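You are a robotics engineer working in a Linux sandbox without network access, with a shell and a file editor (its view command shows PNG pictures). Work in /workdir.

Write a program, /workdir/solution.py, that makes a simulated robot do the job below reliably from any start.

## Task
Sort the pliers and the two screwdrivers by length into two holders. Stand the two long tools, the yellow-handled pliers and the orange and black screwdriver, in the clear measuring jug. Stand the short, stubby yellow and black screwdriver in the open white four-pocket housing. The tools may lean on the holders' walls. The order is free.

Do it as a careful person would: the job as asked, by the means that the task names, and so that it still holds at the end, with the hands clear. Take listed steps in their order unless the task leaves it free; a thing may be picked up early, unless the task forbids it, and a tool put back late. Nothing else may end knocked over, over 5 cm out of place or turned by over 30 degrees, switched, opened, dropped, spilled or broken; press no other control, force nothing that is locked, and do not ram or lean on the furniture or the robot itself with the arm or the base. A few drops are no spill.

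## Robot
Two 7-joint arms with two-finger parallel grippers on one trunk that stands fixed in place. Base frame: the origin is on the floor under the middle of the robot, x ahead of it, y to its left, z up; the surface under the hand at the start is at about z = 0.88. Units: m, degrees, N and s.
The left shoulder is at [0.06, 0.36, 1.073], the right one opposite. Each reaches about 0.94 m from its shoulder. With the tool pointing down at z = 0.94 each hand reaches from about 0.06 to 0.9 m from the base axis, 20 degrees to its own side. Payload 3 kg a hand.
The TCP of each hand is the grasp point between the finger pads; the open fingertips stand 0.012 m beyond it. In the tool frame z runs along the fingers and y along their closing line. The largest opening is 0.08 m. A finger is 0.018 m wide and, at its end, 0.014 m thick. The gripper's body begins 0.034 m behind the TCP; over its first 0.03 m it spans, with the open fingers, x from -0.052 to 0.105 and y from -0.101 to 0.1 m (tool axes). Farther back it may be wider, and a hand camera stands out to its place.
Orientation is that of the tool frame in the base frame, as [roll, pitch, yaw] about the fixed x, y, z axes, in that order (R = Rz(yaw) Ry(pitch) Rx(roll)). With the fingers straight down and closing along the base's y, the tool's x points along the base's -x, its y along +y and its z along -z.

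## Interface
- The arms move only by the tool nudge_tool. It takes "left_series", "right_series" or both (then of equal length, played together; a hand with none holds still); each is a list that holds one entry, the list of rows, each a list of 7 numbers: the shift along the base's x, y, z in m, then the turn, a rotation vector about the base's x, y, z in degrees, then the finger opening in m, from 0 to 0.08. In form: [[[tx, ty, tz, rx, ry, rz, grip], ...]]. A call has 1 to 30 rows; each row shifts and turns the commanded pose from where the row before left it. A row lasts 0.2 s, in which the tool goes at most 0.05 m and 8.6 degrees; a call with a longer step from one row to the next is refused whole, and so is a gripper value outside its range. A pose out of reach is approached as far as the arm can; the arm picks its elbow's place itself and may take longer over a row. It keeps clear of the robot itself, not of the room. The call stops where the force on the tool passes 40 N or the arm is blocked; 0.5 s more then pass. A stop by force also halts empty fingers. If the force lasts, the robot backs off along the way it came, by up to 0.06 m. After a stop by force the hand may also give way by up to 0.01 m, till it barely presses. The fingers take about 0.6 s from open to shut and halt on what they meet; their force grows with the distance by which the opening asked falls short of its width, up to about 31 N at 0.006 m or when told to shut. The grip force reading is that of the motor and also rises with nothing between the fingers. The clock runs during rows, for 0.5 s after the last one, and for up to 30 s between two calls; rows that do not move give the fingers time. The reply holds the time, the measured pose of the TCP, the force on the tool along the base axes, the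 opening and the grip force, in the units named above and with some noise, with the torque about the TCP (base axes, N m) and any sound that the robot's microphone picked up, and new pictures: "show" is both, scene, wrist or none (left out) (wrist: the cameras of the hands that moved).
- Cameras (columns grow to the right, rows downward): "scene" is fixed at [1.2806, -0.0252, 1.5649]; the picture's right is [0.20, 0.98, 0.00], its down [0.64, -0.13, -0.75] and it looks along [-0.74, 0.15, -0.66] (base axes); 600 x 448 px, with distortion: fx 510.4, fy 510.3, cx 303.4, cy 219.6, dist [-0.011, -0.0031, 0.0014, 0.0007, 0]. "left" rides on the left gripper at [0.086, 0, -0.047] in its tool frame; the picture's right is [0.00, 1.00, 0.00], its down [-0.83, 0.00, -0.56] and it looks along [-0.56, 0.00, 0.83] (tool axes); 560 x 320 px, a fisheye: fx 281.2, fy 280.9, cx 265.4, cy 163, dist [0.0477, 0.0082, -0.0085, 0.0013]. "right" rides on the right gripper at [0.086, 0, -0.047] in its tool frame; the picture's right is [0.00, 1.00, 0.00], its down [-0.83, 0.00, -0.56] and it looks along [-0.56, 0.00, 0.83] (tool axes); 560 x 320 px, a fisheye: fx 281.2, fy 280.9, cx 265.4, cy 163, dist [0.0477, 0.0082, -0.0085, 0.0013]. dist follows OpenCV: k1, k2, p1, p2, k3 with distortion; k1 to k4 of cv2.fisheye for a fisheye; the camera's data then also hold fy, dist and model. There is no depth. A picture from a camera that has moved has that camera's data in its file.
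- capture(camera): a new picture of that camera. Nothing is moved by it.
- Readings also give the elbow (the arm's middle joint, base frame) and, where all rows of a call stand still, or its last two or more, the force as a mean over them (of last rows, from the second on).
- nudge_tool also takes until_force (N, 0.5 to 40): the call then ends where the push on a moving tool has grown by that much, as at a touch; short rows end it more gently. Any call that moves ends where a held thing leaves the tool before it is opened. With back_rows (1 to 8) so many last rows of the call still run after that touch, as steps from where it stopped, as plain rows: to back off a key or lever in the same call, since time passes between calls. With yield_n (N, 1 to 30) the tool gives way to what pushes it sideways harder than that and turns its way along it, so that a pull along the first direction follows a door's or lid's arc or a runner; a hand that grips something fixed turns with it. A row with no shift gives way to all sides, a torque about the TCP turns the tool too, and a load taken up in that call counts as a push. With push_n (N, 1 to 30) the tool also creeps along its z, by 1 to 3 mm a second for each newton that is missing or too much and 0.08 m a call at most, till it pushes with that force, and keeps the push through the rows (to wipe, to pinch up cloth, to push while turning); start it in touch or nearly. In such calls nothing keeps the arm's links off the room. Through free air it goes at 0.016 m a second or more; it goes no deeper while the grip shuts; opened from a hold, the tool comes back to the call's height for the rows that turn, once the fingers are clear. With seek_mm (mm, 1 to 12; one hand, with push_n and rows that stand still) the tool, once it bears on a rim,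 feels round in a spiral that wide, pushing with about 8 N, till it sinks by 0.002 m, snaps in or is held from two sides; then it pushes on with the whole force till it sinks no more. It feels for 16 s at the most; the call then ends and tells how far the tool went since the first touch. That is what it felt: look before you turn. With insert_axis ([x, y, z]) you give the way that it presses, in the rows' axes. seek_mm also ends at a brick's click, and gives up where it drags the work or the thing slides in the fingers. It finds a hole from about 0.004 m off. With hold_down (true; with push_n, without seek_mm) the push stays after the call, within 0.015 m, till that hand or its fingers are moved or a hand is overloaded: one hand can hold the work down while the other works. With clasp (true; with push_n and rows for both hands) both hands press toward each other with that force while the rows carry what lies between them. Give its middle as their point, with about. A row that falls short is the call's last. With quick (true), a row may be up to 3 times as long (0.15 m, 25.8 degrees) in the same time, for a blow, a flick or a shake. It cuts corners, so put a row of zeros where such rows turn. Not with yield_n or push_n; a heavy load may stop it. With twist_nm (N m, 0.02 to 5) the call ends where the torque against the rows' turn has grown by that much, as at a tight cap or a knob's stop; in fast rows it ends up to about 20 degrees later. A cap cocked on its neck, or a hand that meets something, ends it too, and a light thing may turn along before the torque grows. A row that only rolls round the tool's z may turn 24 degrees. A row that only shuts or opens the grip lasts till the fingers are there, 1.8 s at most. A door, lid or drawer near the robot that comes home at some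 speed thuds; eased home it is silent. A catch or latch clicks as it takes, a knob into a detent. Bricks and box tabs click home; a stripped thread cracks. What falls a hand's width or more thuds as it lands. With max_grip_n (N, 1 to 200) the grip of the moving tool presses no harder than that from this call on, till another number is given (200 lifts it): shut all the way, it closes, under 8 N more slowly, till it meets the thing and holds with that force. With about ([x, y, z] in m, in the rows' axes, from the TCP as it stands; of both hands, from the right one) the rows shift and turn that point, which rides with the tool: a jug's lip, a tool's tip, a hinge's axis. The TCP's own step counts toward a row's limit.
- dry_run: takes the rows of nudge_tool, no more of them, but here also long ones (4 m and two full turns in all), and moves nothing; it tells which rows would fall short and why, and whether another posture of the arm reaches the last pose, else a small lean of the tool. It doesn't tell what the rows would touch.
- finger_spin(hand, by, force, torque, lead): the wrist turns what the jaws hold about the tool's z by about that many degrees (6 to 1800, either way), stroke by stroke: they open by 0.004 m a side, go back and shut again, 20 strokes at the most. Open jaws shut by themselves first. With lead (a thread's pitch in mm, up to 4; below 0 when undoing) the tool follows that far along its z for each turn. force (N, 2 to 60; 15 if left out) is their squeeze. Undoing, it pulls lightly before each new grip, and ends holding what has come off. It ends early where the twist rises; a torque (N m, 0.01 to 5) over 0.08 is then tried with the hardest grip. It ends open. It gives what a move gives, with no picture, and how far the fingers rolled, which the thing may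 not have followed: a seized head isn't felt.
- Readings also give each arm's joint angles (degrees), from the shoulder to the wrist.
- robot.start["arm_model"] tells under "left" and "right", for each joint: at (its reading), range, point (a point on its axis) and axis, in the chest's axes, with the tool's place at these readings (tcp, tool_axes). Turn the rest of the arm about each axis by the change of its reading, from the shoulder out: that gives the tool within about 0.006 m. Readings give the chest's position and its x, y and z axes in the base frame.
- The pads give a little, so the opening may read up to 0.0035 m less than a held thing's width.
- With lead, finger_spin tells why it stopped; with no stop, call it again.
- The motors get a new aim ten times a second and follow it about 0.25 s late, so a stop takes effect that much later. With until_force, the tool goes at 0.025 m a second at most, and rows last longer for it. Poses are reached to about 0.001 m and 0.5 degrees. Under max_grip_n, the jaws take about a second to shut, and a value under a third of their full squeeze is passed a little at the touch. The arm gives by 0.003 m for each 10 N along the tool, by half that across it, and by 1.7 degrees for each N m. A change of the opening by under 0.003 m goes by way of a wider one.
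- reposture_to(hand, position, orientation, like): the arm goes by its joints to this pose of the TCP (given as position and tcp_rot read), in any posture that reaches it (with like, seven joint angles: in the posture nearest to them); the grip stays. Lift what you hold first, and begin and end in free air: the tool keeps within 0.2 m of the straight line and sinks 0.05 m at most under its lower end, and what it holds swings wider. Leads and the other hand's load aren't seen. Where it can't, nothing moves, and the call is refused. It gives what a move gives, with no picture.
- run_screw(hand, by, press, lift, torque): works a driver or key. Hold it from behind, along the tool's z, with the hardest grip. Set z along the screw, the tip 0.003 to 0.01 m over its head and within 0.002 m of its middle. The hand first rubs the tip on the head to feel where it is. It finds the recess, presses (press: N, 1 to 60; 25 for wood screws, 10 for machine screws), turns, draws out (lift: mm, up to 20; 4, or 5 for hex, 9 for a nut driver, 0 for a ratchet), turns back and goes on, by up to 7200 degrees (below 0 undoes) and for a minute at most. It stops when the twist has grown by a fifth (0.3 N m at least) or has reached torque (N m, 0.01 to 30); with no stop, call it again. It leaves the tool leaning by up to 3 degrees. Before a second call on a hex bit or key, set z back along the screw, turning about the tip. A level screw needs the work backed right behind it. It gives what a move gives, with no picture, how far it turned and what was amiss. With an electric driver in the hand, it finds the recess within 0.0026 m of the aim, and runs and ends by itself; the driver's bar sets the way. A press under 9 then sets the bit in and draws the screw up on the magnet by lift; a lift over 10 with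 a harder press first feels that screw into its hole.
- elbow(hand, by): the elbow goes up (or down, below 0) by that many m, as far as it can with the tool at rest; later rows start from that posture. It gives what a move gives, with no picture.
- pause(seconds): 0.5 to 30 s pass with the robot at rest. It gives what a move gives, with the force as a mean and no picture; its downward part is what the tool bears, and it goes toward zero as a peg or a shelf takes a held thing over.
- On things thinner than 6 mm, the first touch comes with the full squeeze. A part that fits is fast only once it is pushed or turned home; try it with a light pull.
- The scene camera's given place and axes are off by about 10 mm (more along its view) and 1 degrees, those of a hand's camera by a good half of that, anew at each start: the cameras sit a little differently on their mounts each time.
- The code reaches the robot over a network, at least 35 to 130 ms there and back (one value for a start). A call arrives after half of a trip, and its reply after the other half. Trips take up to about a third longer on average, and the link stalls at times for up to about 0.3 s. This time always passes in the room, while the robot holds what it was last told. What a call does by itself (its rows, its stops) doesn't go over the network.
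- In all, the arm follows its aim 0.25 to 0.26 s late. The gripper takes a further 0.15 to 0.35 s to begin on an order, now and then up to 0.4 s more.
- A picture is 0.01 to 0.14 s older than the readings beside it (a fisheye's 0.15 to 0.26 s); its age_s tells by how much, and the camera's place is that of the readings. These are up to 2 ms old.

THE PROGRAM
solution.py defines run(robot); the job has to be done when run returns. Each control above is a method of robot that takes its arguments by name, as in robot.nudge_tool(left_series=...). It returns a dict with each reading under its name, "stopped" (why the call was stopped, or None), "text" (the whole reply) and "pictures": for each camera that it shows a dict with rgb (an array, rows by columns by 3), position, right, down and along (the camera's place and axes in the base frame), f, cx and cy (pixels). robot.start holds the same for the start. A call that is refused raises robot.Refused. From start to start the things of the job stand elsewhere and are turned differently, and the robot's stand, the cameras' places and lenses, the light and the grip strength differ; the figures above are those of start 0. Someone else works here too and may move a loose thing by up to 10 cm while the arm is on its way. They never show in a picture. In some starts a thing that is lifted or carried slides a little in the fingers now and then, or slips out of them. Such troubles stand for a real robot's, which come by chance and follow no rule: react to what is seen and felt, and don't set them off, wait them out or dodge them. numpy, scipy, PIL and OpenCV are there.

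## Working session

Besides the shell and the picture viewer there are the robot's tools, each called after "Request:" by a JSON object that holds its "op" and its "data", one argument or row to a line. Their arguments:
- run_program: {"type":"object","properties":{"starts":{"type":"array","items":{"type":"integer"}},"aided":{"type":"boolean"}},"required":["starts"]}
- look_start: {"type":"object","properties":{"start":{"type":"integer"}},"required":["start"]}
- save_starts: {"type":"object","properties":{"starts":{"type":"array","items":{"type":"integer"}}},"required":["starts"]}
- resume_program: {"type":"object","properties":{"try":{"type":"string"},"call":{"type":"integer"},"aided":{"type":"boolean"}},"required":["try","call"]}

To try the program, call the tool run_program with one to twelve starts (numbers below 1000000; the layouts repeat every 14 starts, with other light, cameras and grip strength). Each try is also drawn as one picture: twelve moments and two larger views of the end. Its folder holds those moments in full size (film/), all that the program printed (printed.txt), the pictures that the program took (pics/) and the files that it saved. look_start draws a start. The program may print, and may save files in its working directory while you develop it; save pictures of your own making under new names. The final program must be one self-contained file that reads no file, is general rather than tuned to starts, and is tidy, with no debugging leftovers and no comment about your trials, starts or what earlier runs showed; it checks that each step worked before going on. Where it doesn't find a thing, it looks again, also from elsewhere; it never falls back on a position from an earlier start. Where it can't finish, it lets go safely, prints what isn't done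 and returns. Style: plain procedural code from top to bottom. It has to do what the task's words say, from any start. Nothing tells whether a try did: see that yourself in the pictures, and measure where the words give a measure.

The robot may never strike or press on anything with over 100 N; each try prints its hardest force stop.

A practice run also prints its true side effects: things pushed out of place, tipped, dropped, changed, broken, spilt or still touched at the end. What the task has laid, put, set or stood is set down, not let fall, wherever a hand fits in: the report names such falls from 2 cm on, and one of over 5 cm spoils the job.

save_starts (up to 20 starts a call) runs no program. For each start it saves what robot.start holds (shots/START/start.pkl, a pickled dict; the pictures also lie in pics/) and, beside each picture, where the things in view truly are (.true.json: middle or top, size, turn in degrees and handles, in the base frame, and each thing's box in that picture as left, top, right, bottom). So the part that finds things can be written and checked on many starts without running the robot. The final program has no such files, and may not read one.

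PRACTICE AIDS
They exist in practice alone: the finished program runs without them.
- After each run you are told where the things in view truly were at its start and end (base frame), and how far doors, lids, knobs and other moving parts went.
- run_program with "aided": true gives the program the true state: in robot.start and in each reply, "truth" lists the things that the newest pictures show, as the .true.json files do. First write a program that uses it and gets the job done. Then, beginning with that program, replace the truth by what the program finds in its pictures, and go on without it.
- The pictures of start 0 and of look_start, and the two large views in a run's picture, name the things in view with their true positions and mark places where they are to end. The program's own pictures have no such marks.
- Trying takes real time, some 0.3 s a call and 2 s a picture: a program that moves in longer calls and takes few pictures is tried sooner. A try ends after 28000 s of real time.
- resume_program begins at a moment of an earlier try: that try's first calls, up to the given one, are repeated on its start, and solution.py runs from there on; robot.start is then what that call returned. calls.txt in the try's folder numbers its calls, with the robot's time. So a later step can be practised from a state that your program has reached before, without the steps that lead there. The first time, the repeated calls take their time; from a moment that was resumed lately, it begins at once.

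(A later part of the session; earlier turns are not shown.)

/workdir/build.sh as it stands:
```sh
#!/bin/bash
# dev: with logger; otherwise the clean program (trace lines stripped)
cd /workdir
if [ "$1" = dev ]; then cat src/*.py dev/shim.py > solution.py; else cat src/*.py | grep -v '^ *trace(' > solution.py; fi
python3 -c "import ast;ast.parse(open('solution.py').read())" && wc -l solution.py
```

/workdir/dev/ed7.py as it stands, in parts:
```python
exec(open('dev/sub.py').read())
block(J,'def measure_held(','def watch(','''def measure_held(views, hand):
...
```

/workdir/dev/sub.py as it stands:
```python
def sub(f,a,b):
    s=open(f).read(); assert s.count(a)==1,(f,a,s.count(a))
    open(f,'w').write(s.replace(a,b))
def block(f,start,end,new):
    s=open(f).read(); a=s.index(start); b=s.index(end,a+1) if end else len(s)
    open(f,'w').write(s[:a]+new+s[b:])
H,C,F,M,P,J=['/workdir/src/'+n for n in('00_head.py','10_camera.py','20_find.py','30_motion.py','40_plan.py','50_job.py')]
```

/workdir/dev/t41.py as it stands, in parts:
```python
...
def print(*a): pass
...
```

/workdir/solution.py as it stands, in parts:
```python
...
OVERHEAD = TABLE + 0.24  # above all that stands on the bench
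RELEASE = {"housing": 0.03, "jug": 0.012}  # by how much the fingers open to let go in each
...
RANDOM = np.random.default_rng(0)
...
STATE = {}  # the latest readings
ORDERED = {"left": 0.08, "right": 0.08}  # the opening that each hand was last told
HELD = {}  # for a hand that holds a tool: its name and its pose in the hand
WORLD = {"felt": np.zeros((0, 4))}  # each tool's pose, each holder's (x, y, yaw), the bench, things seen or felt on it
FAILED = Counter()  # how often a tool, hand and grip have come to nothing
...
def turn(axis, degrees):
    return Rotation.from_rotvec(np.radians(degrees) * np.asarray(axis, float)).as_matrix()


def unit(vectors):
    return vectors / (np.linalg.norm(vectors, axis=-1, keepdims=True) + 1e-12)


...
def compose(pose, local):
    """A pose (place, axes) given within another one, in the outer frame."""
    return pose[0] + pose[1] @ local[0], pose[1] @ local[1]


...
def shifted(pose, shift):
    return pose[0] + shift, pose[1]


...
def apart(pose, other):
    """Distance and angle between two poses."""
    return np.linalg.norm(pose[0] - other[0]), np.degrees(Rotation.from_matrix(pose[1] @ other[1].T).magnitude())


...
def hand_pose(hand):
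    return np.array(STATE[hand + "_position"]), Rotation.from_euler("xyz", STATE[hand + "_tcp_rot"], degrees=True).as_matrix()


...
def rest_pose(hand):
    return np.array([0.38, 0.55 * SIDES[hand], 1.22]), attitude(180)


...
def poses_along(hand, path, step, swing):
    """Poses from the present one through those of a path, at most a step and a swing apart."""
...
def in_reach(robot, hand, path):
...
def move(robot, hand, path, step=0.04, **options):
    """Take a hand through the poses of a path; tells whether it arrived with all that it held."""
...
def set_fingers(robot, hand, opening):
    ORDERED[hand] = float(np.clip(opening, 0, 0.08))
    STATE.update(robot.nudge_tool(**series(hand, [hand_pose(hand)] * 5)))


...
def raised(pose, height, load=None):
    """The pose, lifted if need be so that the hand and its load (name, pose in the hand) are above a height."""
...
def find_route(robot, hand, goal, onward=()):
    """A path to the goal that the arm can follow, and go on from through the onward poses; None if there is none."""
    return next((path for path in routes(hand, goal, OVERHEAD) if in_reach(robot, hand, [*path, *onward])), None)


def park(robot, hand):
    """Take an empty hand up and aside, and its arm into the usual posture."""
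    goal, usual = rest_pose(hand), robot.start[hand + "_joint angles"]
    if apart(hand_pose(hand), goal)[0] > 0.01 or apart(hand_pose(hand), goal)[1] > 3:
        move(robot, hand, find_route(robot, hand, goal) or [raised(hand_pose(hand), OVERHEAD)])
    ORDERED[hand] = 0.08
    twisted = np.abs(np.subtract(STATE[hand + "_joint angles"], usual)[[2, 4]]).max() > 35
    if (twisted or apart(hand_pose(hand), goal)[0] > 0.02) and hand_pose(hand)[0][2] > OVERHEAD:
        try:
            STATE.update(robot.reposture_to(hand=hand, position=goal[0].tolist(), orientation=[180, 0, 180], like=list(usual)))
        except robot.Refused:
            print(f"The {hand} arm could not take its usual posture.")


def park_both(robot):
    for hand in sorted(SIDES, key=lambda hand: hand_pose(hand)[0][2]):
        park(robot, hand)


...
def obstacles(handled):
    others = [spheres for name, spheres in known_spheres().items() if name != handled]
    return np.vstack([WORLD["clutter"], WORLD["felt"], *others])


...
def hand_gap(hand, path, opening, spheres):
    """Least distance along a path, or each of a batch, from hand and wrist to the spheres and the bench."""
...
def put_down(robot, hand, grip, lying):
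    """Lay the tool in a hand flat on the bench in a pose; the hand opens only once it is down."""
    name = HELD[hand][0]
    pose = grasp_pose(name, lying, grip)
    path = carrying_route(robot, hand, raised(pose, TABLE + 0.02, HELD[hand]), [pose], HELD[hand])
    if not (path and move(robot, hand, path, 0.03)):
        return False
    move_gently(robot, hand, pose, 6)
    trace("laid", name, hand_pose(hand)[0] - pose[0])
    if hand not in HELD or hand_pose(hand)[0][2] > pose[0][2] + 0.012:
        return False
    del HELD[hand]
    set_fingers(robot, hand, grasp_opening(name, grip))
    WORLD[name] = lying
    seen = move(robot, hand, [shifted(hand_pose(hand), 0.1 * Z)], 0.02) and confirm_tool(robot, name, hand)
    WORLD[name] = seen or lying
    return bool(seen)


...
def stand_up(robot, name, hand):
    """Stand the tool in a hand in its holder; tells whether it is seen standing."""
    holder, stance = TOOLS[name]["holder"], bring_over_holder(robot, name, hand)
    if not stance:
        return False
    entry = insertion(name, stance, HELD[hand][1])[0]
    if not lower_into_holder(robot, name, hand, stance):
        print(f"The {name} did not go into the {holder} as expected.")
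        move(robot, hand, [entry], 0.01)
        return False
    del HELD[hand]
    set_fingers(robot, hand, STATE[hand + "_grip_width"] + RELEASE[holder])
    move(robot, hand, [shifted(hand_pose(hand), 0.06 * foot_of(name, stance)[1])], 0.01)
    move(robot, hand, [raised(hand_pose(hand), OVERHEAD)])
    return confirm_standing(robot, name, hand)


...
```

```bash
cd /workdir && python3 - <<'E'
exec(open('dev/sub.py').read())
block(M,'def park(robot','def park_both','''def rise(robot, hand):
    """Take an empty hand up over all that stands on the bench; where its joints are at their ends, it turns on the way."""
    for _ in range(4):
        if move(robot, hand, [raised(hand_pose(hand), OVERHEAD)]):
            return
        start, spheres = hand_pose(hand), obstacles(None)
        least = min(0.015, hand_gap(hand, [start], ORDERED[hand], spheres) - 0.001)
        for angle in np.linspace(15, 75, 150):
            place, axis = start[0] + RANDOM.uniform(-0.08, 0.08, 3) * (1, 1, 0), unit(RANDOM.normal(size=3))
            path = [raised((place, turn(axis, angle) @ start[1]), OVERHEAD)]
            if hand_gap(hand, poses_along(hand, path, 0.01, 3), ORDERED[hand], spheres) > least and in_reach(robot, hand, path):
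                trace("rise", hand, angle, axis, place - start[0])
                move(robot, hand, path, 0.02, until_force=8)
                break


def park(robot, hand):
    """Take an empty hand up and aside, and its arm into the usual posture."""
    goal, usual = rest_pose(hand), robot.start[hand + "_joint angles"]
    if apart(hand_pose(hand), goal)[0] > 0.01 or apart(hand_pose(hand), goal)[1] > 3:
        path = find_route(robot, hand, goal)
        if not (path and move(robot, hand, path)):
            rise(robot, hand)
            move(robot, hand, find_route(robot, hand, goal) or [hand_pose(hand)])
    ORDERED[hand] = 0.08
    twisted = np.abs(np.subtract(STATE[hand + "_joint angles"], usual)[[2, 4]]).max() > 35
    if (twisted or apart(hand_pose(hand), goal)[0] > 0.02) and hand_pose(hand)[0][2] > OVERHEAD:
        try:
            STATE.update(robot.reposture_to(hand=hand, position=goal[0].tolist(), orientation=[180, 0, 180], like=list(usual)))
        except robot.Refused:
            print(f"The {hand} arm could not take its usual posture.")


''')
sub(J,'''    del HELD[hand]
    set_fingers(robot, hand, STATE[hand + "_grip_width"] + RELEASE[holder])''','''    WORLD[name] = compose(hand_pose(hand), HELD.pop(hand)[1])
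    set_fingers(robot, hand, STATE[hand + "_grip_width"] + RELEASE[holder])''')
sub(J,'''    move(robot, hand, [raised(hand_pose(hand), OVERHEAD)])
    return confirm''','''    rise(robot, hand)
    return confirm''')
sub(H,'''WORLD = {"felt": np.zeros((0, 4))}  # each tool's pose, each holder's (x, y, yaw), the bench, things seen or felt on it''',
'''WORLD = dict.fromkeys(("clutter", "felt"), np.zeros((0, 4)))  # also each tool's pose, each holder's (x, y, yaw), the bench''')
E
cat > dev/e16.py <<'E'

def trace(*a): print(*a)
np.set_printoptions(precision=3, suppress=True, linewidth=200)
def run(robot):
    STATE.update(robot.start); hand="left"
    WORLD["jug"]=np.array([0.765,0.124,42.]); WORLD["housing"]=np.array([0.735,-0.104,108.])
    for pos,rot,like in (([0.5608,0.3015,1.0],[179.3,-45,-2.5],[-146,6.5,160.4,155.9,38.3,-19.8,-205.8]),([0.56,0.36,1.0],[180,-45,0],[128,-26,-135,150,-1,-31,-206])):
        try:
            STATE.update(robot.reposture_to(hand=hand,position=pos,orientation=rot,like=like))
        except robot.Refused as e: print("refused",e); continue
        print(hand_pose(hand)[0], STATE[hand+"_joint angles"])
        print(move(robot,hand,[shifted(hand_pose(hand),-0.05*Z)]), hand_pose(hand)[0], STATE[hand+"_joint angles"])
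        rise(robot,hand); print("risen",hand_pose(hand)[0], STATE[hand+"_joint angles"])
        park(robot,hand); print("parked",hand_pose(hand)[0], STATE[hand+"_joint angles"], STATE["time_s"])
E
cat src/*.py dev/e16.py > solution.py; grep -n "" runs/042_start144/calls.txt | sed -n 30,44p | cut -c1-50
```

```text
30:30 47.8 s capture
31:31 51.0 s nudge_tool
32:32 51.0 s capture
33:33 51.1 s dry_run
34:34 53.0 s nudge_tool
35:35 53.1 s capture
36:36 63.9 s dry_run
37:37 64.1 s dry_run
38:38 64.1 s dry_run
39:39 69.1 s nudge_tool
40:40 72.2 s nudge_tool
41:41 72.3 s capture
42:42 76.5 s nudge_tool
43:43 78.0 s nudge_tool
44:44 79.1 s nudge_tool
```

Request:
{"op": "resume_program", "data": {
  "try": "runs/042_start144",
  "call": 36,
  "aided": false
}}

```text
start 144: the program ran to its end; ended at 98 s after 18 calls; force stops 0; side effects: none; picture: runs/045_start144/film.png
truly, at the start (base frame, m): pliers middle [0.618, -0.169, 0.888], turned 90.0 degrees; jug top [0.765, 0.124, 0.884], turned 42.0 degrees; cross screwdriver middle [0.577, 0.367, 0.895], turned -24.0 degrees; stubby screwdriver middle [0.566, 0.041, 0.896], turned 176.0 degrees; housing top [0.735, -0.104, 0.884], turned -72.0 degrees; module housing middle [0.735, -0.104, 0.905], turned -72.0 degrees; knurled terminal nut middle [0.804, 0.35, 0.946], turned -87.0 degrees; knurled terminal nut middle [0.865, -0.14, 0.946], turned -94.0 degrees; measuring jug middle [0.776, 0.134, 0.952], turned 42.0 degrees; knurled terminal nut middle [0.855, -0.279, 0.946], turned -94.0 degrees; battery module middle [0.86, -0.21, 0.913], turned -94.0 degrees; battery module middle [0.8, 0.42, 0.913], turned -87.0 degrees; knurled terminal nut middle [0.796, 0.49, 0.946], turned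 -87.0 degrees; sponge middle [0.8, -0.425, 0.896]; probe switch middle [0.97, 0.315, 0.93], turned to 0.0 degrees (shut 0.0, open 90.0)
truly, at the end (base frame, m): pliers middle [0.618, -0.169, 0.888], turned 90.0 degrees; jug top [0.765, 0.124, 0.884], turned 42.0 degrees; cross screwdriver middle [0.577, 0.367, 0.895], turned -24.0 degrees; stubby screwdriver middle [0.566, 0.041, 0.896], turned 176.0 degrees; housing top [0.735, -0.104, 0.884], turned -72.0 degrees
truly, parts that move: probe switch turns from 0 (shut) to 90 (open) degrees: 0 at the start, 0 to 0 on the way, 0 at the end; emergency stop button slides from 0 (shut) to 8 (open) mm: 0 at the start, 0 to 0 on the way, 0 at the end; reset button slides from 0 (shut) to 3 (open) mm: -0 at the start, -0 to -0 on the way, -0 at the end; test button slides from 0 (shut) to 3 (open) mm: -0 at the start, -0 to -0 on the way, -0 at the end; test range dial turns from 0 (shut) to 90 (open) degrees: 0 at the start, 0 to 0 on the way, 0 at the end; tester power switch turns from 0 (shut) to 90 (open) degrees: 90 at the start, 90 to 90 on the way, 90 at the end
[0.561 0.301 1.   ] [-134.0, 5.2, 148.9, 157.5, 29.7, -20.2, -201.2]
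True [0.562 0.302 0.951] [-132.1, -6.4, 139.4, 158.7, -0.6, -28.3, -173.0]
risen [0.562 0.302 1.135] [20.4, -24.8, -18.1, 150.8, -36.5, 9.4, -148.1]
parked [0.379 0.55  1.219] [-24.7, -33.9, -4.4, 129.5, -2.6, 84.2, -28.2] 80.9
[0.56 0.36 1.  ] [119.6, 8.9, -127.5, 158.2, -30.9, -20.8, -151.6]
True [0.559 0.36  0.95 ] [121.5, -9.7, -116.8, 159.1, 18.1, -30.3, -199.0]
risen [0.56  0.36  1.134] [113.9, 19.7, -131.1, 125.7, -128.7, -30.9, -49.6]
parked [0.38 0.55 1.22] [-16.1, -34.5, -10.7, 129.1, -6.1, 84.8, -24.5] 98.2
```

```bash
cd /workdir && grep -c "def rise" src/30_motion.py && cat > dev/e16.py <<'E'

def trace(*a): print(*a)
np.set_printoptions(precision=3, suppress=True, linewidth=200)
def run(robot):
    STATE.update(robot.start); hand="left"
    robot.start["left_joint angles"]=[4.2,-21.0,6.2,122.6,2.3,78.3,9.5]
    WORLD["jug"]=np.array([0.765,0.124,42.]); WORLD["housing"]=np.array([0.735,-0.104,108.]); ORDERED[hand]=0.036
    rise(robot,hand); print("risen",hand_pose(hand)[0], STATE[hand+"_joint angles"])
    park(robot,hand); print("parked",hand_pose(hand)[0], STATE[hand+"_joint angles"], STATE["time_s"])
    for pos,rot,like in (([0.5615,0.3009,1.0167],[179.3,-45,-2.5],[-147.1,7,163.9,155.9,40.1,-17.4,-208.9]),([0.5639,0.3017,1.0145],[177.7,-45.6,1.7],[-155,5.6,163.9,155.2,42.7,-19.3,-208.9])):
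        try:
            STATE.update(robot.reposture_to(hand=hand,position=pos,orientation=rot,like=like))
        except robot.Refused as e: print("refused",e); continue
        print(hand_pose(hand)[0], STATE[hand+"_joint angles"])
        park(robot,hand); print("parked",hand_pose(hand)[0], STATE[hand+"_joint angles"], STATE["time_s"])
E
cat src/*.py dev/e16.py > solution.py
```

```text
1
```

Request:
{"op": "resume_program", "data": {
  "try": "runs/042_start144",
  "call": 67,
  "aided": false
}}

```text
start 144: the program ran to its end; ended at 187 s after 51 calls; force stops 0; side effects: none; picture: runs/046_start144/film.png
truly, at the start (base frame, m): pliers middle [0.618, -0.169, 0.888], turned 90.0 degrees; jug top [0.765, 0.124, 0.884], turned 42.0 degrees; cross screwdriver middle [0.577, 0.367, 0.895], turned -24.0 degrees; stubby screwdriver middle [0.566, 0.041, 0.896], turned 176.0 degrees; housing top [0.735, -0.104, 0.884], turned -72.0 degrees; module housing middle [0.735, -0.104, 0.905], turned -72.0 degrees; knurled terminal nut middle [0.804, 0.35, 0.946], turned -87.0 degrees; knurled terminal nut middle [0.865, -0.14, 0.946], turned -94.0 degrees; measuring jug middle [0.776, 0.134, 0.952], turned 42.0 degrees; knurled terminal nut middle [0.855, -0.279, 0.946], turned -94.0 degrees; battery module middle [0.86, -0.21, 0.913], turned -94.0 degrees; battery module middle [0.8, 0.42, 0.913], turned -87.0 degrees; knurled terminal nut middle [0.796, 0.49, 0.946], turned -87.0 degrees; sponge middle [0.8, -0.425, 0.896]; probe switch middle [0.97, 0.315, 0.93], turned to 0.0 degrees (shut 0.0, open 90.0)
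truly, at the end (base frame, m): pliers middle [0.618, -0.169, 0.888], turned 90.0 degrees; jug top [0.765, 0.124, 0.884], turned 42.0 degrees; cross screwdriver middle [0.577, 0.367, 0.895], turned -24.0 degrees; stubby screwdriver middle [0.71, -0.033, 0.931], turned -178.0 degrees; housing top [0.735, -0.104, 0.884], turned -72.0 degrees; knurled terminal nut middle [0.855, -0.279, 0.946], turned -94.0 degrees; sponge middle [0.8, -0.425, 0.896]; battery module middle [0.86, -0.21, 0.913], turned -94.0 degrees; knurled terminal nut middle [0.865, -0.14, 0.946], turned -94.0 degrees; module housing middle [0.735, -0.104, 0.905], turned -72.0 degrees; hex key middle [0.93, -0.41, 0.882], turned 110.0 degrees; module carrier middle [1.05, -0.279, 0.903], turned 90.0 degrees
truly, parts that move: probe switch turns from 0 (shut) to 90 (open) degrees: 0 at the start, 0 to 0 on the way, 0 at the end; test button slides from 0 (shut) to 3 (open) mm: -0 at the start, -0 to -0 on the way, -0 at the end; emergency stop button slides from 0 (shut) to 8 (open) mm: 0 at the start, 0 to 0 on the way, 0 at the end
rise left 15.40268456375839 [-0.897 -0.442  0.029] [0.017 0.037 0.   ]
risen [0.72  0.006 1.203] [66.9, 34.9, -40.4, 71.7, 144.3, -22.4, -102.3]
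parked [0.38 0.55 1.22] [-7.0, -35.7, -17.4, 129.0, -10.0, 85.5, -20.5] 124.7
[0.561 0.301 1.016] [-147.2, 6.9, 164.4, 155.7, 40.7, -17.4, -209.9]
rise left 15.0 [-0.758 -0.564 -0.328] [ 0.057 -0.075  0.   ]
parked [0.38  0.551 1.22 ] [-7.5, -35.6, -17.0, 129.0, -9.9, 85.3, -20.6] 155.5
[0.564 0.302 1.015] [-140.2, 5.7, 158.4, 155.1, 43.4, -19.7, -209.2]
rise left 20.23489932885906 [-0.289 -0.662 -0.692] [-0.056  0.076  0.   ]
parked [0.38 0.55 1.22] [-7.7, -35.5, -16.8, 128.9, -9.8, 85.6, -20.5] 187.1
```

```bash
cd /workdir && ./build.sh dev
```

```text
1557 solution.py
```

Request:
{"op": "run_program", "data": {
  "starts": [150,151,152,153,154,155,156,157,158,159,160,161],
  "aided": false
}}

```text
start 150: the program ran to its end; ended at 375 s after 243 calls; force stops 0; side effects: none; picture: runs/047_start150/film.png
truly, at the start (base frame, m): pliers middle [0.561, -0.112, 0.888], turned -60.0 degrees; jug top [0.641, 0.124, 0.884], turned -84.0 degrees; cross screwdriver middle [0.589, 0.338, 0.895], turned 146.0 degrees; stubby screwdriver middle [0.492, 0.118, 0.896], turned -115.0 degrees; housing top [0.85, 0.072, 0.884], turned -79.0 degrees; knurled terminal nut middle [0.754, 0.3, 0.946], turned -87.0 degrees; knurled terminal nut middle [0.746, 0.44, 0.946], turned -87.0 degrees; measuring jug middle [0.642, 0.109, 0.952], turned -84.0 degrees; battery module middle [0.75, 0.37, 0.913], turned -87.0 degrees; knurled terminal nut middle [0.815, -0.19, 0.946], turned -94.0 degrees; knurled terminal nut middle [0.805, -0.33, 0.946], turned -94.0 degrees; battery module middle [0.81, -0.26, 0.913], turned -94.0 degrees
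truly, at the end (base frame, m): pliers middle [0.647, 0.138, 0.964], turned -129.0 degrees; jug top [0.642, 0.124, 0.884], turned -84.0 degrees; cross screwdriver middle [0.664, 0.145, 0.982], turned -133.0 degrees; stubby screwdriver middle [0.859, -0.004, 0.931], turned -156.0 degrees; housing top [0.85, 0.072, 0.884], turned -79.0 degrees
truly, parts that move: emergency stop button slides from 0 (shut) to 8 (open) mm: 0 at the start, 0 to 0 on the way, 0 at the end; test button slides from 0 (shut) to 3 (open) mm: -0 at the start, -0 to -0 on the way, -0 at the end; reset button slides from 0 (shut) to 3 (open) mm: -0 at the start, -0 to -0 on the way, -0 at the end; probe switch turns from 0 (shut) to 90 (open) degrees: 0 at the start, 0 to 0 on the way, 0 at the end; test range dial turns from 0 (shut) to 90 (open) degrees: 0 at the start, 0 to 0 on the way, 0 at the end; tester power switch turns from 0 (shut) to 90 (open) degrees: 90 at the start, 90 to 90 on the way, 90 at the end; charge start button slides from 0 (shut) to 3 (open) mm: -0 at the start, -0 to -0 on the way, -0 at the end; test probe slides from 0 (shut) to 35 (open) mm: -0 at the start, -0 to -0 on the way, -0 at the end
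Done: stand the stubby screwdriver in the housing.
Done: stand the pliers in the jug.
Done: stand the long screwdriver in the jug.

start 151: the program ran to its end; ended at 361 s after 232 calls; force stops 0; side effects: none; picture: runs/047_start151/film.png
truly, at the start (base frame, m): pliers middle [0.613, -0.321, 0.888], turned 7.0 degrees; jug top [0.77, 0.15, 0.884], turned 90.0 degrees; cross screwdriver middle [0.554, 0.278, 0.895], turned 106.0 degrees; stubby screwdriver middle [0.573, -0.026, 0.896], turned 62.0 degrees; housing top [0.745, -0.025, 0.884], turned -156.0 degrees; measuring jug middle [0.77, 0.165, 0.952], turned 90.0 degrees; knurled terminal nut middle [0.804, 0.3, 0.946], turned -87.0 degrees; knurled terminal nut middle [0.865, -0.19, 0.946], turned -94.0 degrees; battery module middle [0.8, 0.37, 0.913], turned -87.0 degrees; knurled terminal nut middle [0.855, -0.33, 0.946], turned -94.0 degrees; knurled terminal nut middle [0.796, 0.44, 0.946], turned -87.0 degrees; battery module middle [0.86, -0.26, 0.913], turned -94.0 degrees; module housing middle [0.745, -0.025, 0.905], turned -156.0 degrees; sponge middle [0.8, -0.475, 0.896]; reset button middle [1.018, 0.287, 1.044], slid to -0.0 (shut 0.0, open 0.003); probe switch middle [0.97, 0.265, 0.93], turned to 0.0 degrees (shut 0.0, open 90.0)
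truly, at the end (base frame, m): pliers middle [0.749, 0.146, 0.966], turned 21.0 degrees; jug top [0.77, 0.15, 0.884], turned 90.0 degrees; cross screwdriver middle [0.752, 0.18, 0.984], turned -116.0 degrees; stubby screwdriver middle [0.811, 0.003, 0.931], turned -119.0 degrees; housing top [0.745, -0.025, 0.884], turned -156.0 degrees
truly, parts that move: reset button slides from 0 (shut) to 3 (open) mm: -0 at the start, -0 to -0 on the way, -0 at the end; probe switch turns from 0 (shut) to 90 (open) degrees: 0 at the start, 0 to 0 on the way, 0 at the end; emergency stop button slides from 0 (shut) to 8 (open) mm: 0 at the start, 0 to 0 on the way, 0 at the end; test button slides from 0 (shut) to 3 (open) mm: -0 at the start, -0 to -0 on the way, -0 at the end; test range dial turns from 0 (shut) to 90 (open) degrees: 0 at the start, 0 to 0 on the way, 0 at the end; tester power switch turns from 0 (shut) to 90 (open) degrees: 90 at the start, 90 to 90 on the way, 90 at the end; right clamp arm turns from 0 (shut) to 85 (open) degrees: 0 at the start, 0 to 0 on the way, 0 at the end; air shut-off valve turns from 0 (shut) to 90 (open) degrees: 90 at the start, 90 to 90 on the way, 90 at the end
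Done: stand the stubby screwdriver in the housing.
Done: stand the pliers in the jug.
Done: stand the long screwdriver in the jug.

start 152: the program ran to its end; ended at 437 s after 268 calls; force stops 0; side effects: none; picture: runs/047_start152/film.png
truly, at the start (base frame, m): pliers middle [0.68, -0.234, 0.888], turned 172.0 degrees; jug top [0.81, 0.178, 0.884], turned 3.0 degrees; cross screwdriver middle [0.549, 0.184, 0.895], turned -148.0 degrees; stubby screwdriver middle [0.59, 0.049, 0.896], turned -41.0 degrees; housing top [0.732, -0.033, 0.884], turned 74.0 degrees; module housing middle [0.732, -0.033, 0.905], turned 74.0 degrees; knurled terminal nut middle [0.865, -0.14, 0.946], turned -94.0 degrees; knurled terminal nut middle [0.855, -0.28, 0.946], turned -94.0 degrees; battery module middle [0.86, -0.21, 0.913], turned -94.0 degrees; measuring jug middle [0.825, 0.179, 0.952], turned 3.0 degrees; knurled terminal nut middle [0.804, 0.35, 0.946], turned -87.0 degrees; battery module middle [0.8, 0.42, 0.913], turned -87.0 degrees; sponge middle [0.8, -0.425, 0.896]; knurled terminal nut middle [0.796, 0.49, 0.946], turned -87.0 degrees; hex key middle [0.93, -0.41, 0.882], turned 110.0 degrees
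truly, at the end (base frame, m): pliers middle [0.821, 0.196, 0.966], turned -114.0 degrees; jug top [0.81, 0.178, 0.884], turned 3.0 degrees; cross screwdriver middle [0.812, 0.172, 0.974], turned 136.0 degrees; stubby screwdriver middle [0.748, 0.036, 0.931], turned -152.0 degrees; housing top [0.732, -0.033, 0.884], turned 74.0 degrees
truly, parts that move: emergency stop button slides from 0 (shut) to 8 (open) mm: 0 at the start, 0 to 0 on the way, 0 at the end; reset button slides from 0 (shut) to 3 (open) mm: -0 at the start, -0 to -0 on the way, -0 at the end; test button slides from 0 (shut) to 3 (open) mm: -0 at the start, -0 to -0 on the way, -0 at the end; probe switch turns from 0 (shut) to 90 (open) degrees: 0 at the start, 0 to 0 on the way, 0 at the end; test range dial turns from 0 (shut) to 90 (open) degrees: 0 at the start, 0 to 0 on the way, 0 at the end; tester power switch turns from 0 (shut) to 90 (open) degrees: 90 at the start, 90 to 90 on the way, 90 at the end; right clamp arm turns from 0 (shut) to 85 (open) degrees: 0 at the start, 0 to 0 on the way, 0 at the end; air shut-off valve turns from 0 (shut) to 90 (open) degrees: 90 at the start, 90 to 90 on the way, 90 at the end
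Not seen where expected: the stubby screwdriver.
Done: stand the stubby screwdriver in the housing.
Done: stand the pliers in the jug.
Done: stand the long screwdriver in the jug.

start 153: the program ran to its end; ended at 601 s after 373 calls; force stops 0; side effects: none; picture: runs/047_start153/film.png
truly, at the start (base frame, m): pliers middle [0.648, -0.145, 0.888], turned 79.0 degrees; jug top [0.889, 0.148, 0.884], turned -14.0 degrees; cross screwdriver middle [0.646, 0.358, 0.895], turned -101.0 degrees; stubby screwdriver middle [0.604, 0.182, 0.896], turned 48.0 degrees; housing top [0.75, -0.07, 0.884], turned 90.0 degrees; knurled terminal nut middle [0.796, 0.44, 0.946], turned -87.0 degrees; knurled terminal nut middle [0.804, 0.3, 0.946], turned -87.0 degrees; battery module middle [0.8, 0.37, 0.913], turned -87.0 degrees; module housing middle [0.75, -0.07, 0.905], turned 90.0 degrees; knurled terminal nut middle [0.865, -0.19, 0.946], turned -94.0 degrees; knurled terminal nut middle [0.855, -0.33, 0.946], turned -94.0 degrees; battery module middle [0.86, -0.26, 0.913], turned -94.0 degrees; measuring jug middle [0.903, 0.144, 0.952], turned -14.0 degrees; sponge middle [0.8, -0.475, 0.896]; test range dial middle [0.97, 0.345, 0.93], turned to 0.0 degrees (shut 0.0, open 90.0); tester power switch middle [0.97, 0.425, 0.93], turned to 90.0 degrees (shut 0.0, open 90.0)
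truly, at the end (base frame, m): pliers middle [0.908, 0.161, 0.967], turned -152.0 degrees; jug top [0.889, 0.149, 0.884], turned -14.0 degrees; cross screwdriver middle [0.858, 0.14, 0.982], turned 37.0 degrees; stubby screwdriver middle [0.747, -0.14, 0.931], turned 126.0 degrees; housing top [0.75, -0.07, 0.884], turned 90.0 degrees
truly, parts that move: test range dial turns from 0 (shut) to 90 (open) degrees: 0 at the start, 0 to 0 on the way, 0 at the end; tester power switch turns from 0 (shut) to 90 (open) degrees: 90 at the start, 90 to 90 on the way, 90 at the end; test button slides from 0 (shut) to 3 (open) mm: -0 at the start, -0 to -0 on the way, -0 at the end; emergency stop button slides from 0 (shut) to 8 (open) mm: 0 at the start, 0 to 0 on the way, 0 at the end; reset button slides from 0 (shut) to 3 (open) mm: -0 at the start, -0 to -0 on the way, -0 at the end; probe switch turns from 0 (shut) to 90 (open) degrees: 0 at the start, 0 to 0 on the way, 0 at the end; right clamp arm turns from 0 (shut) to 85 (open) degrees: 0 at the start, 0 to 0 on the way, 0 at the end; sprung test pins slides from 0 (shut) to 8 (open) mm: -0 at the start, -0 to -0 on the way, -0 at the end
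Not seen where expected: the pliers.
Slipped out of the left hand: the long screwdriver.
Slipped out of the left hand: the long screwdriver.
Done: stand the stubby screwdriver in the housing.
Done: stand the pliers in the jug.
Done: stand the long screwdriver in the jug.

start 154: the program ran to its end; ended at 357 s after 225 calls; force stops 0; side effects: none; picture: runs/047_start154/film.png
truly, at the start (base frame, m): pliers middle [0.649, -0.206, 0.888], turned -163.0 degrees; jug top [0.705, 0.215, 0.884], turned -63.0 degrees; cross screwdriver middle [0.639, 0.454, 0.895], turned 136.0 degrees; stubby screwdriver middle [0.529, 0.132, 0.896], turned -35.0 degrees; housing top [0.789, 0.041, 0.884], turned 178.0 degrees; knurled terminal nut middle [0.865, -0.14, 0.946], turned -94.0 degrees; knurled terminal nut middle [0.855, -0.279, 0.946], turned -94.0 degrees; battery module middle [0.86, -0.21, 0.913], turned -94.0 degrees; module housing middle [0.789, 0.041, 0.905], turned 178.0 degrees; measuring jug middle [0.712, 0.202, 0.952], turned -63.0 degrees; sponge middle [0.8, -0.425, 0.896]; knurled terminal nut middle [0.804, 0.35, 0.946], turned -87.0 degrees
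truly, at the end (base frame, m): pliers middle [0.712, 0.241, 0.968], turned -132.0 degrees; jug top [0.705, 0.215, 0.884], turned -63.0 degrees; cross screwdriver middle [0.694, 0.189, 0.985], turned 105.0 degrees; stubby screwdriver middle [0.711, 0.044, 0.931], turned -163.0 degrees; housing top [0.789, 0.041, 0.884], turned 178.0 degrees
truly, parts that move: emergency stop button slides from 0 (shut) to 8 (open) mm: 0 at the start, 0 to 0 on the way, 0 at the end; reset button slides from 0 (shut) to 3 (open) mm: -0 at the start, -0 to -0 on the way, -0 at the end; test button slides from 0 (shut) to 3 (open) mm: -0 at the start, -0 to -0 on the way, -0 at the end; probe switch turns from 0 (shut) to 90 (open) degrees: 0 at the start, 0 to 0 on the way, 0 at the end; test range dial turns from 0 (shut) to 90 (open) degrees: 0 at the start, 0 to 0 on the way, 0 at the end; tester power switch turns from 0 (shut) to 90 (open) degrees: 90 at the start, 90 to 90 on the way, 90 at the end; charge start button slides from 0 (shut) to 3 (open) mm: -0 at the start, -0 to -0 on the way, -0 at the end; charge mode dial turns from 0 (shut) to 90 (open) degrees: 0 at the start, 0 to 0 on the way, 0 at the end
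Done: stand the stubby screwdriver in the housing.
Done: stand the pliers in the jug.
Done: stand the long screwdriver in the jug.

start 155: the program ran to its end; ended at 2917 s after 1605 calls; force stops 3, the hardest at 45 N; side effects: jug was pushed out of place; picture: runs/047_start155/film.png
truly, at the start (base frame, m): pliers middle [0.565, -0.123, 0.888], turned -110.0 degrees; jug top [0.77, 0.1, 0.884], turned 90.0 degrees; cross screwdriver middle [0.575, 0.291, 0.895], turned -3.0 degrees; stubby screwdriver middle [0.556, 0.12, 0.896], turned -29.0 degrees; housing top [0.742, -0.088, 0.884], turned 127.0 degrees; module housing middle [0.742, -0.088, 0.905], turned 127.0 degrees; knurled terminal nut middle [0.865, -0.24, 0.946], turned -94.0 degrees; measuring jug middle [0.77, 0.115, 0.952], turned 90.0 degrees; knurled terminal nut middle [0.804, 0.25, 0.946], turned -87.0 degrees; knurled terminal nut middle [0.796, 0.39, 0.946], turned -87.0 degrees; battery module middle [0.8, 0.32, 0.913], turned -87.0 degrees; knurled terminal nut middle [0.855, -0.38, 0.946], turned -94.0 degrees; battery module middle [0.86, -0.31, 0.913], turned -94.0 degrees
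truly, at the end (base frame, m): pliers middle [0.806, 0.096, 0.928], turned 175.0 degrees; jug top [0.816, 0.103, 0.895], turned 77.0 degrees; cross screwdriver middle [0.78, -0.045, 0.927], turned -120.0 degrees; stubby screwdriver middle [0.807, -0.142, 0.93], turned 5.0 degrees; housing top [0.743, -0.089, 0.884], turned 127.0 degrees
truly, parts that move: emergency stop button slides from 0 (shut) to 8 (open) mm: 0 at the start, 0 to 0 on the way, 0 at the end; test button slides from 0 (shut) to 3 (open) mm: -0 at the start, -0 to -0 on the way, -0 at the end; reset button slides from 0 (shut) to 3 (open) mm: -0 at the start, -0 to -0 on the way, -0 at the end; probe switch turns from 0 (shut) to 90 (open) degrees: 0 at the start, 0 to 0 on the way, 0 at the end; test range dial turns from 0 (shut) to 90 (open) degrees: 0 at the start, 0 to 0 on the way, 0 at the end; tester power switch turns from 0 (shut) to 90 (open) degrees: 90 at the start, 90 to 90 on the way, 90 at the end; right clamp arm turns from 0 (shut) to 85 (open) degrees: 0 at the start, 0 to 0 on the way, 0 at the end; charge start button slides from 0 (shut) to 3 (open) mm: -0 at the start, -0 to -0 on the way, -0 at the end
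Slipped out of the left hand: the stubby screwdriver.
Slipped out of the left hand: the pliers.
The fingers did not get down to the pliers.
The fingers did not get down to the pliers.
No hand can take the pliers from there.
Slipped out of the left hand: the long screwdriver.
No hand can take the pliers from there.
No hand can take the pliers from there.
No hand can take the pliers from there.
Slipped out of the right hand: the long screwdriver.
No hand can take the long screwdriver from there.
No hand can take the long screwdriver from there.
No hand can take the long screwdriver from there.
Done: stand the stubby screwdriver in the housing.
Not done: stand the pliers in the jug.
Not done: stand the long screwdriver in the jug.

start 156: the program ran to its end; ended at 380 s after 240 calls; force stops 0; side effects: none; picture: runs/047_start156/film.png
truly, at the start (base frame, m): pliers middle [0.688, -0.216, 0.888], turned -114.0 degrees; jug top [0.82, 0.1, 0.884], turned 90.0 degrees; cross screwdriver middle [0.61, 0.308, 0.895], turned 104.0 degrees; stubby screwdriver middle [0.663, 0.149, 0.896], turned -17.0 degrees; housing top [0.915, -0.06, 0.884], turned -167.0 degrees; knurled terminal nut middle [0.915, -0.24, 0.946], turned -94.0 degrees; knurled terminal nut middle [0.905, -0.379, 0.946], turned -94.0 degrees; battery module middle [0.91, -0.31, 0.913], turned -94.0 degrees; measuring jug middle [0.82, 0.115, 0.952], turned 90.0 degrees
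truly, at the end (base frame, m): pliers middle [0.801, 0.101, 0.965], turned -8.0 degrees; jug top [0.819, 0.099, 0.884], turned 90.0 degrees; cross screwdriver middle [0.829, 0.1, 0.972], turned 157.0 degrees; stubby screwdriver middle [0.838, -0.08, 0.931], turned -144.0 degrees; housing top [0.915, -0.06, 0.884], turned -167.0 degrees
truly, parts that move: test button slides from 0 (shut) to 3 (open) mm: -0 at the start, -0 to -0 on the way, -0 at the end; reset button slides from 0 (shut) to 3 (open) mm: -0 at the start, -0 to -0 on the way, -0 at the end; emergency stop button slides from 0 (shut) to 8 (open) mm: 0 at the start, 0 to 0 on the way, 0 at the end; probe switch turns from 0 (shut) to 90 (open) degrees: 0 at the start, 0 to 0 on the way, 0 at the end; test range dial turns from 0 (shut) to 90 (open) degrees: 0 at the start, 0 to 0 on the way, 0 at the end; tester power switch turns from 0 (shut) to 90 (open) degrees: 90 at the start, 90 to 90 on the way, 90 at the end; right clamp arm turns from 0 (shut) to 85 (open) degrees: 0 at the start, 0 to 0 on the way, 0 at the end; right clamp handle turns from 0 (shut) to 60 (open) degrees: -0 at the start, -0 to -0 on the way, -0 at the end
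Done: stand the stubby screwdriver in the housing.
Done: stand the pliers in the jug.
Done: stand the long screwdriver in the jug.

start 157: the program ran to its end; ended at 390 s after 238 calls; force stops 0; side effects: none; picture: runs/047_start157/film.png
truly, at the start (base frame, m): pliers middle [0.666, -0.25, 0.888], turned 145.0 degrees; jug top [0.936, 0.188, 0.884], turned 154.0 degrees; cross screwdriver middle [0.674, 0.38, 0.895], turned -10.0 degrees; stubby screwdriver middle [0.644, 0.157, 0.896], turned 19.0 degrees; housing top [0.829, 0.032, 0.884], turned 177.0 degrees; knurled terminal nut middle [0.915, -0.14, 0.946], turned -94.0 degrees; module housing middle [0.829, 0.032, 0.905], turned 177.0 degrees; knurled terminal nut middle [0.905, -0.279, 0.946], turned -94.0 degrees; battery module middle [0.91, -0.21, 0.913], turned -94.0 degrees; knurled terminal nut middle [0.854, 0.35, 0.946], turned -87.0 degrees; battery module middle [0.85, 0.42, 0.913], turned -87.0 degrees; knurled terminal nut middle [0.846, 0.49, 0.946], turned -87.0 degrees; sponge middle [0.85, -0.425, 0.896]
truly, at the end (base frame, m): pliers middle [0.921, 0.198, 0.964], turned 6.0 degrees; jug top [0.936, 0.189, 0.884], turned 154.0 degrees; cross screwdriver middle [0.929, 0.222, 0.982], turned -32.0 degrees; stubby screwdriver middle [0.751, 0.039, 0.931], turned 144.0 degrees; housing top [0.829, 0.032, 0.884], turned 177.0 degrees
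truly, parts that move: emergency stop button slides from 0 (shut) to 8 (open) mm: 0 at the start, 0 to 0 on the way, 0 at the end; reset button slides from 0 (shut) to 3 (open) mm: -0 at the start, -0 to -0 on the way, -0 at the end; test button slides from 0 (shut) to 3 (open) mm: -0 at the start, -0 to -0 on the way, -0 at the end; probe switch turns from 0 (shut) to 90 (open) degrees: 0 at the start, 0 to 0 on the way, 0 at the end; test range dial turns from 0 (shut) to 90 (open) degrees: 0 at the start, 0 to 0 on the way, 0 at the end; tester power switch turns from 0 (shut) to 90 (open) degrees: 90 at the start, 90 to 90 on the way, 90 at the end; right clamp arm turns from 0 (shut) to 85 (open) degrees: 0 at the start, 0 to 0 on the way, 0 at the end; air shut-off valve turns from 0 (shut) to 90 (open) degrees: 90 at the start, 90 to 90 on the way, 90 at the end
Done: stand the stubby screwdriver in the housing.
Done: stand the pliers in the jug.
Done: stand the long screwdriver in the jug.

start 158: the program ran to its end; ended at 892 s after 492 calls; force stops 0; side effects: none; picture: runs/047_start158/film.png
truly, at the start (base frame, m): pliers middle [0.618, -0.169, 0.888], turned 90.0 degrees; jug top [0.765, 0.124, 0.884], turned 42.0 degrees; cross screwdriver middle [0.577, 0.367, 0.895], turned -24.0 degrees; stubby screwdriver middle [0.566, 0.041, 0.896], turned 176.0 degrees; housing top [0.735, -0.104, 0.884], turned -72.0 degrees; knurled terminal nut middle [0.804, 0.35, 0.946], turned -87.0 degrees; measuring jug middle [0.776, 0.134, 0.952], turned 42.0 degrees; module housing middle [0.735, -0.104, 0.905], turned -72.0 degrees; battery module middle [0.8, 0.42, 0.913], turned -87.0 degrees; knurled terminal nut middle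 [0.796, 0.49, 0.946], turned -87.0 degrees; knurled terminal nut middle [0.865, -0.14, 0.946], turned -94.0 degrees; knurled terminal nut middle [0.855, -0.28, 0.946], turned -94.0 degrees; battery module middle [0.86, -0.21, 0.913], turned -94.0 degrees; probe switch middle [0.97, 0.315, 0.93], turned to 0.0 degrees (shut 0.0, open 90.0); test button middle [0.976, 0.257, 0.93], slid to -0.0 (shut 0.0, open 0.003); test range dial middle [0.97, 0.395, 0.93], turned to 0.0 degrees (shut 0.0, open 90.0)
truly, at the end (base frame, m): pliers middle [0.785, 0.124, 0.966], turned -167.0 degrees; jug top [0.765, 0.123, 0.884], turned 43.0 degrees; cross screwdriver middle [0.764, 0.135, 0.973], turned -149.0 degrees; stubby screwdriver middle [0.71, -0.037, 0.931], turned -113.0 degrees; housing top [0.735, -0.104, 0.884], turned -72.0 degrees
truly, parts that move: probe switch turns from 0 (shut) to 90 (open) degrees: 0 at the start, 0 to 0 on the way, 0 at the end; test button slides from 0 (shut) to 3 (open) mm: -0 at the start, -0 to -0 on the way, -0 at the end; test range dial turns from 0 (shut) to 90 (open) degrees: 0 at the start, 0 to 0 on the way, 0 at the end; emergency stop button slides from 0 (shut) to 8 (open) mm: 0 at the start, 0 to 0 on the way, 0 at the end; reset button slides from 0 (shut) to 3 (open) mm: -0 at the start, -0 to -0 on the way, -0 at the end; tester power switch turns from 0 (shut) to 90 (open) degrees: 90 at the start, 90 to 90 on the way, 90 at the end; right clamp arm turns from 0 (shut) to 85 (open) degrees: 0 at the start, 0 to 0 on the way, 0 at the end; air shut-off valve turns from 0 (shut) to 90 (open) degrees: 90 at the start, 90 to 90 on the way, 90 at the end
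Not seen where expected: the pliers.
Slipped out of the left hand: the pliers.
Slipped out of the left hand: the long screwdriver.
Slipped out of the left hand: the long screwdriver.
Slipped out of the left hand: the long screwdriver.
Slipped out of the left hand: the long screwdriver.
Done: stand the stubby screwdriver in the housing.
Done: stand the pliers in the jug.
Done: stand the long screwdriver in the jug.

start 159: the program ran to its end; ended at 795 s after 447 calls; force stops 0; side effects: none; picture: runs/047_start159/film.png
truly, at the start (base frame, m): pliers middle [0.508, -0.065, 0.888], turned -130.0 degrees; jug top [0.678, 0.129, 0.884], turned -4.0 degrees; cross screwdriver middle [0.545, 0.419, 0.895], turned -8.0 degrees; stubby screwdriver middle [0.468, 0.146, 0.896], turned -12.0 degrees; housing top [0.755, -0.005, 0.884], turned -176.0 degrees; knurled terminal nut middle [0.815, -0.19, 0.946], turned -94.0 degrees; knurled terminal nut middle [0.754, 0.3, 0.946], turned -87.0 degrees; knurled terminal nut middle [0.746, 0.44, 0.946], turned -87.0 degrees; battery module middle [0.81, -0.26, 0.913], turned -94.0 degrees; knurled terminal nut middle [0.805, -0.33, 0.946], turned -94.0 degrees; battery module middle [0.75, 0.37, 0.913], turned -87.0 degrees; measuring jug middle [0.693, 0.128, 0.952], turned -4.0 degrees; module housing middle [0.755, -0.005, 0.905], turned -176.0 degrees; sponge middle [0.75, -0.475, 0.896]; test range dial middle [0.92, 0.345, 0.93], turned to 0.0 degrees (shut 0.0, open 90.0); probe switch middle [0.92, 0.265, 0.93], turned to 0.0 degrees (shut 0.0, open 90.0)
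truly, at the end (base frame, m): pliers middle [0.685, 0.108, 0.966], turned 81.0 degrees; jug top [0.678, 0.129, 0.884], turned -4.0 degrees; cross screwdriver middle [0.653, 0.11, 0.983], turned 27.0 degrees; stubby screwdriver middle [0.685, -0.007, 0.931], turned 44.0 degrees; housing top [0.755, -0.005, 0.884], turned -176.0 degrees
truly, parts that move: test range dial turns from 0 (shut) to 90 (open) degrees: 0 at the start, 0 to 0 on the way, 0 at the end; probe switch turns from 0 (shut) to 90 (open) degrees: 0 at the start, 0 to 0 on the way, 0 at the end; emergency stop button slides from 0 (shut) to 8 (open) mm: 0 at the start, 0 to 0 on the way, 0 at the end; test button slides from 0 (shut) to 3 (open) mm: -0 at the start, -0 to -0 on the way, -0 at the end; reset button slides from 0 (shut) to 3 (open) mm: -0 at the start, -0 to -0 on the way, -0 at the end; tester power switch turns from 0 (shut) to 90 (open) degrees: 90 at the start, 90 to 90 on the way, 90 at the end; charge start button slides from 0 (shut) to 3 (open) mm: -0 at the start, -0 to -0 on the way, -0 at the end; test probe slides from 0 (shut) to 35 (open) mm: -0 at the start, -0 to -0 on the way, -0 at the end
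Not seen where expected: the stubby screwdriver.
Slipped out of the left hand: the stubby screwdriver.
Slipped out of the right hand: the pliers.
Not seen where expected: the pliers.
Shifted in the fingers: the pliers.
Done: stand the stubby screwdriver in the housing.
Done: stand the pliers in the jug.
Done: stand the long screwdriver in the jug.

start 160: the program ran to its end; ended at 413 s after 257 calls; force stops 0; side effects: none; picture: runs/047_start160/film.png
truly, at the start (base frame, m): pliers middle [0.578, -0.327, 0.888], turned 132.0 degrees; jug top [0.79, 0.108, 0.884], turned -42.0 degrees; cross screwdriver middle [0.58, 0.28, 0.895], turned 53.0 degrees; stubby screwdriver middle [0.512, -0.059, 0.896], turned 63.0 degrees; housing top [0.731, -0.113, 0.884], turned 170.0 degrees; knurled terminal nut middle [0.804, 0.25, 0.946], turned -87.0 degrees; measuring jug middle [0.801, 0.098, 0.952], turned -42.0 degrees; knurled terminal nut middle [0.796, 0.39, 0.946], turned -87.0 degrees; battery module middle [0.8, 0.32, 0.913], turned -87.0 degrees; knurled terminal nut middle [0.855, -0.38, 0.946], turned -94.0 degrees; module housing middle [0.731, -0.113, 0.905], turned 170.0 degrees; knurled terminal nut middle [0.865, -0.24, 0.946], turned -94.0 degrees; battery module middle [0.86, -0.31, 0.913], turned -94.0 degrees; sponge middle [0.8, -0.525, 0.896]; reset button middle [1.018, 0.237, 1.044], slid to -0.0 (shut 0.0, open 0.003); probe switch middle [0.97, 0.215, 0.93], turned to 0.0 degrees (shut 0.0, open 90.0)
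truly, at the end (base frame, m): pliers middle [0.772, 0.118, 0.965], turned -19.0 degrees; jug top [0.79, 0.107, 0.884], turned -42.0 degrees; cross screwdriver middle [0.768, 0.089, 0.984], turned 87.0 degrees; stubby screwdriver middle [0.66, -0.1, 0.931], turned 13.0 degrees; housing top [0.731, -0.113, 0.884], turned 170.0 degrees
truly, parts that move: reset button slides from 0 (shut) to 3 (open) mm: -0 at the start, -0 to -0 on the way, -0 at the end; probe switch turns from 0 (shut) to 90 (open) degrees: 0 at the start, 0 to 0 on the way, 0 at the end; test range dial turns from 0 (shut) to 90 (open) degrees: 0 at the start, 0 to 0 on the way, 0 at the end; emergency stop button slides from 0 (shut) to 8 (open) mm: 0 at the start, 0 to 0 on the way, 0 at the end; test button slides from 0 (shut) to 3 (open) mm: -0 at the start, -0 to -0 on the way, -0 at the end; tester power switch turns from 0 (shut) to 90 (open) degrees: 90 at the start, 90 to 90 on the way, 90 at the end; test probe slides from 0 (shut) to 35 (open) mm: -0 at the start, -0 to -0 on the way, -0 at the end; air shut-off valve turns from 0 (shut) to 90 (open) degrees: 90 at the start, 90 to 90 on the way, 90 at the end
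Not seen where expected: the stubby screwdriver.
Done: stand the stubby screwdriver in the housing.
Done: stand the pliers in the jug.
Done: stand the long screwdriver in the jug.

start 161: the program ran to its end; ended at 737 s after 444 calls; force stops 0; side effects: none; picture: runs/047_start161/film.png
truly, at the start (base frame, m): pliers middle [0.648, -0.255, 0.888], turned 138.0 degrees; jug top [0.778, 0.143, 0.884], turned -113.0 degrees; cross screwdriver middle [0.598, 0.326, 0.895], turned -102.0 degrees; stubby screwdriver middle [0.482, 0.088, 0.896], turned 111.0 degrees; housing top [0.811, -0.057, 0.884], turned 11.0 degrees; knurled terminal nut middle [0.815, -0.19, 0.946], turned -94.0 degrees; knurled terminal nut middle [0.754, 0.3, 0.946], turned -87.0 degrees; battery module middle [0.81, -0.26, 0.913], turned -94.0 degrees; knurled terminal nut middle [0.805, -0.33, 0.946], turned -94.0 degrees; module housing middle [0.811, -0.057, 0.905], turned 11.0 degrees; measuring jug middle [0.772, 0.13, 0.952], turned -113.0 degrees; battery module middle [0.75, 0.37, 0.913], turned -87.0 degrees; knurled terminal nut middle [0.746, 0.44, 0.946], turned -87.0 degrees; sponge middle [0.75, -0.475, 0.896]
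truly, at the end (base frame, m): pliers middle [0.793, 0.173, 0.967], turned -130.0 degrees; jug top [0.778, 0.143, 0.884], turned -113.0 degrees; cross screwdriver middle [0.763, 0.124, 0.983], turned 74.0 degrees; stubby screwdriver middle [0.738, -0.071, 0.931], turned 174.0 degrees; housing top [0.811, -0.057, 0.884], turned 11.0 degrees
truly, parts that move: emergency stop button slides from 0 (shut) to 8 (open) mm: 0 at the start, 0 to 0 on the way, 0 at the end; test button slides from 0 (shut) to 3 (open) mm: -0 at the start, -0 to -0 on the way, -0 at the end; reset button slides from 0 (shut) to 3 (open) mm: -0 at the start, -0 to -0 on the way, -0 at the end; probe switch turns from 0 (shut) to 90 (open) degrees: 0 at the start, 0 to 0 on the way, 0 at the end; test range dial turns from 0 (shut) to 90 (open) degrees: 0 at the start, 0 to 0 on the way, 0 at the end; tester power switch turns from 0 (shut) to 90 (open) degrees: 90 at the start, 90 to 90 on the way, 90 at the end; charge start button slides from 0 (shut) to 3 (open) mm: -0 at the start, -0 to -0 on the way, -0 at the end; sprung test pins slides from 0 (shut) to 8 (open) mm: -0 at the start, -0 to -0 on the way, -0 at the end
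Slipped out of the right hand: the stubby screwdriver.
solution.py:1506: RuntimeWarning: invalid value encountered in arcsin
  return f"[{v[0][0]:.4f} {v[0][1]:.4f} {v[0][2]:.4f} yaw {bearing(v[1][:, 0]):.1f} inc {np.degrees(np.arcsin(-v[1][2, 0])):.1f}" + (f" sp {v[2]:.1f}]" if len(v) > 2 and v[2] else "]")
Slipped out of the left hand: the long screwdriver.
Slipped out of the left hand: the long screwdriver.
Slipped out of the left hand: the long screwdriver.
Done: stand the stubby screwdriver in the housing.
Done: stand the pliers in the jug.
Done: stand the long screwdriver in the jug.
```

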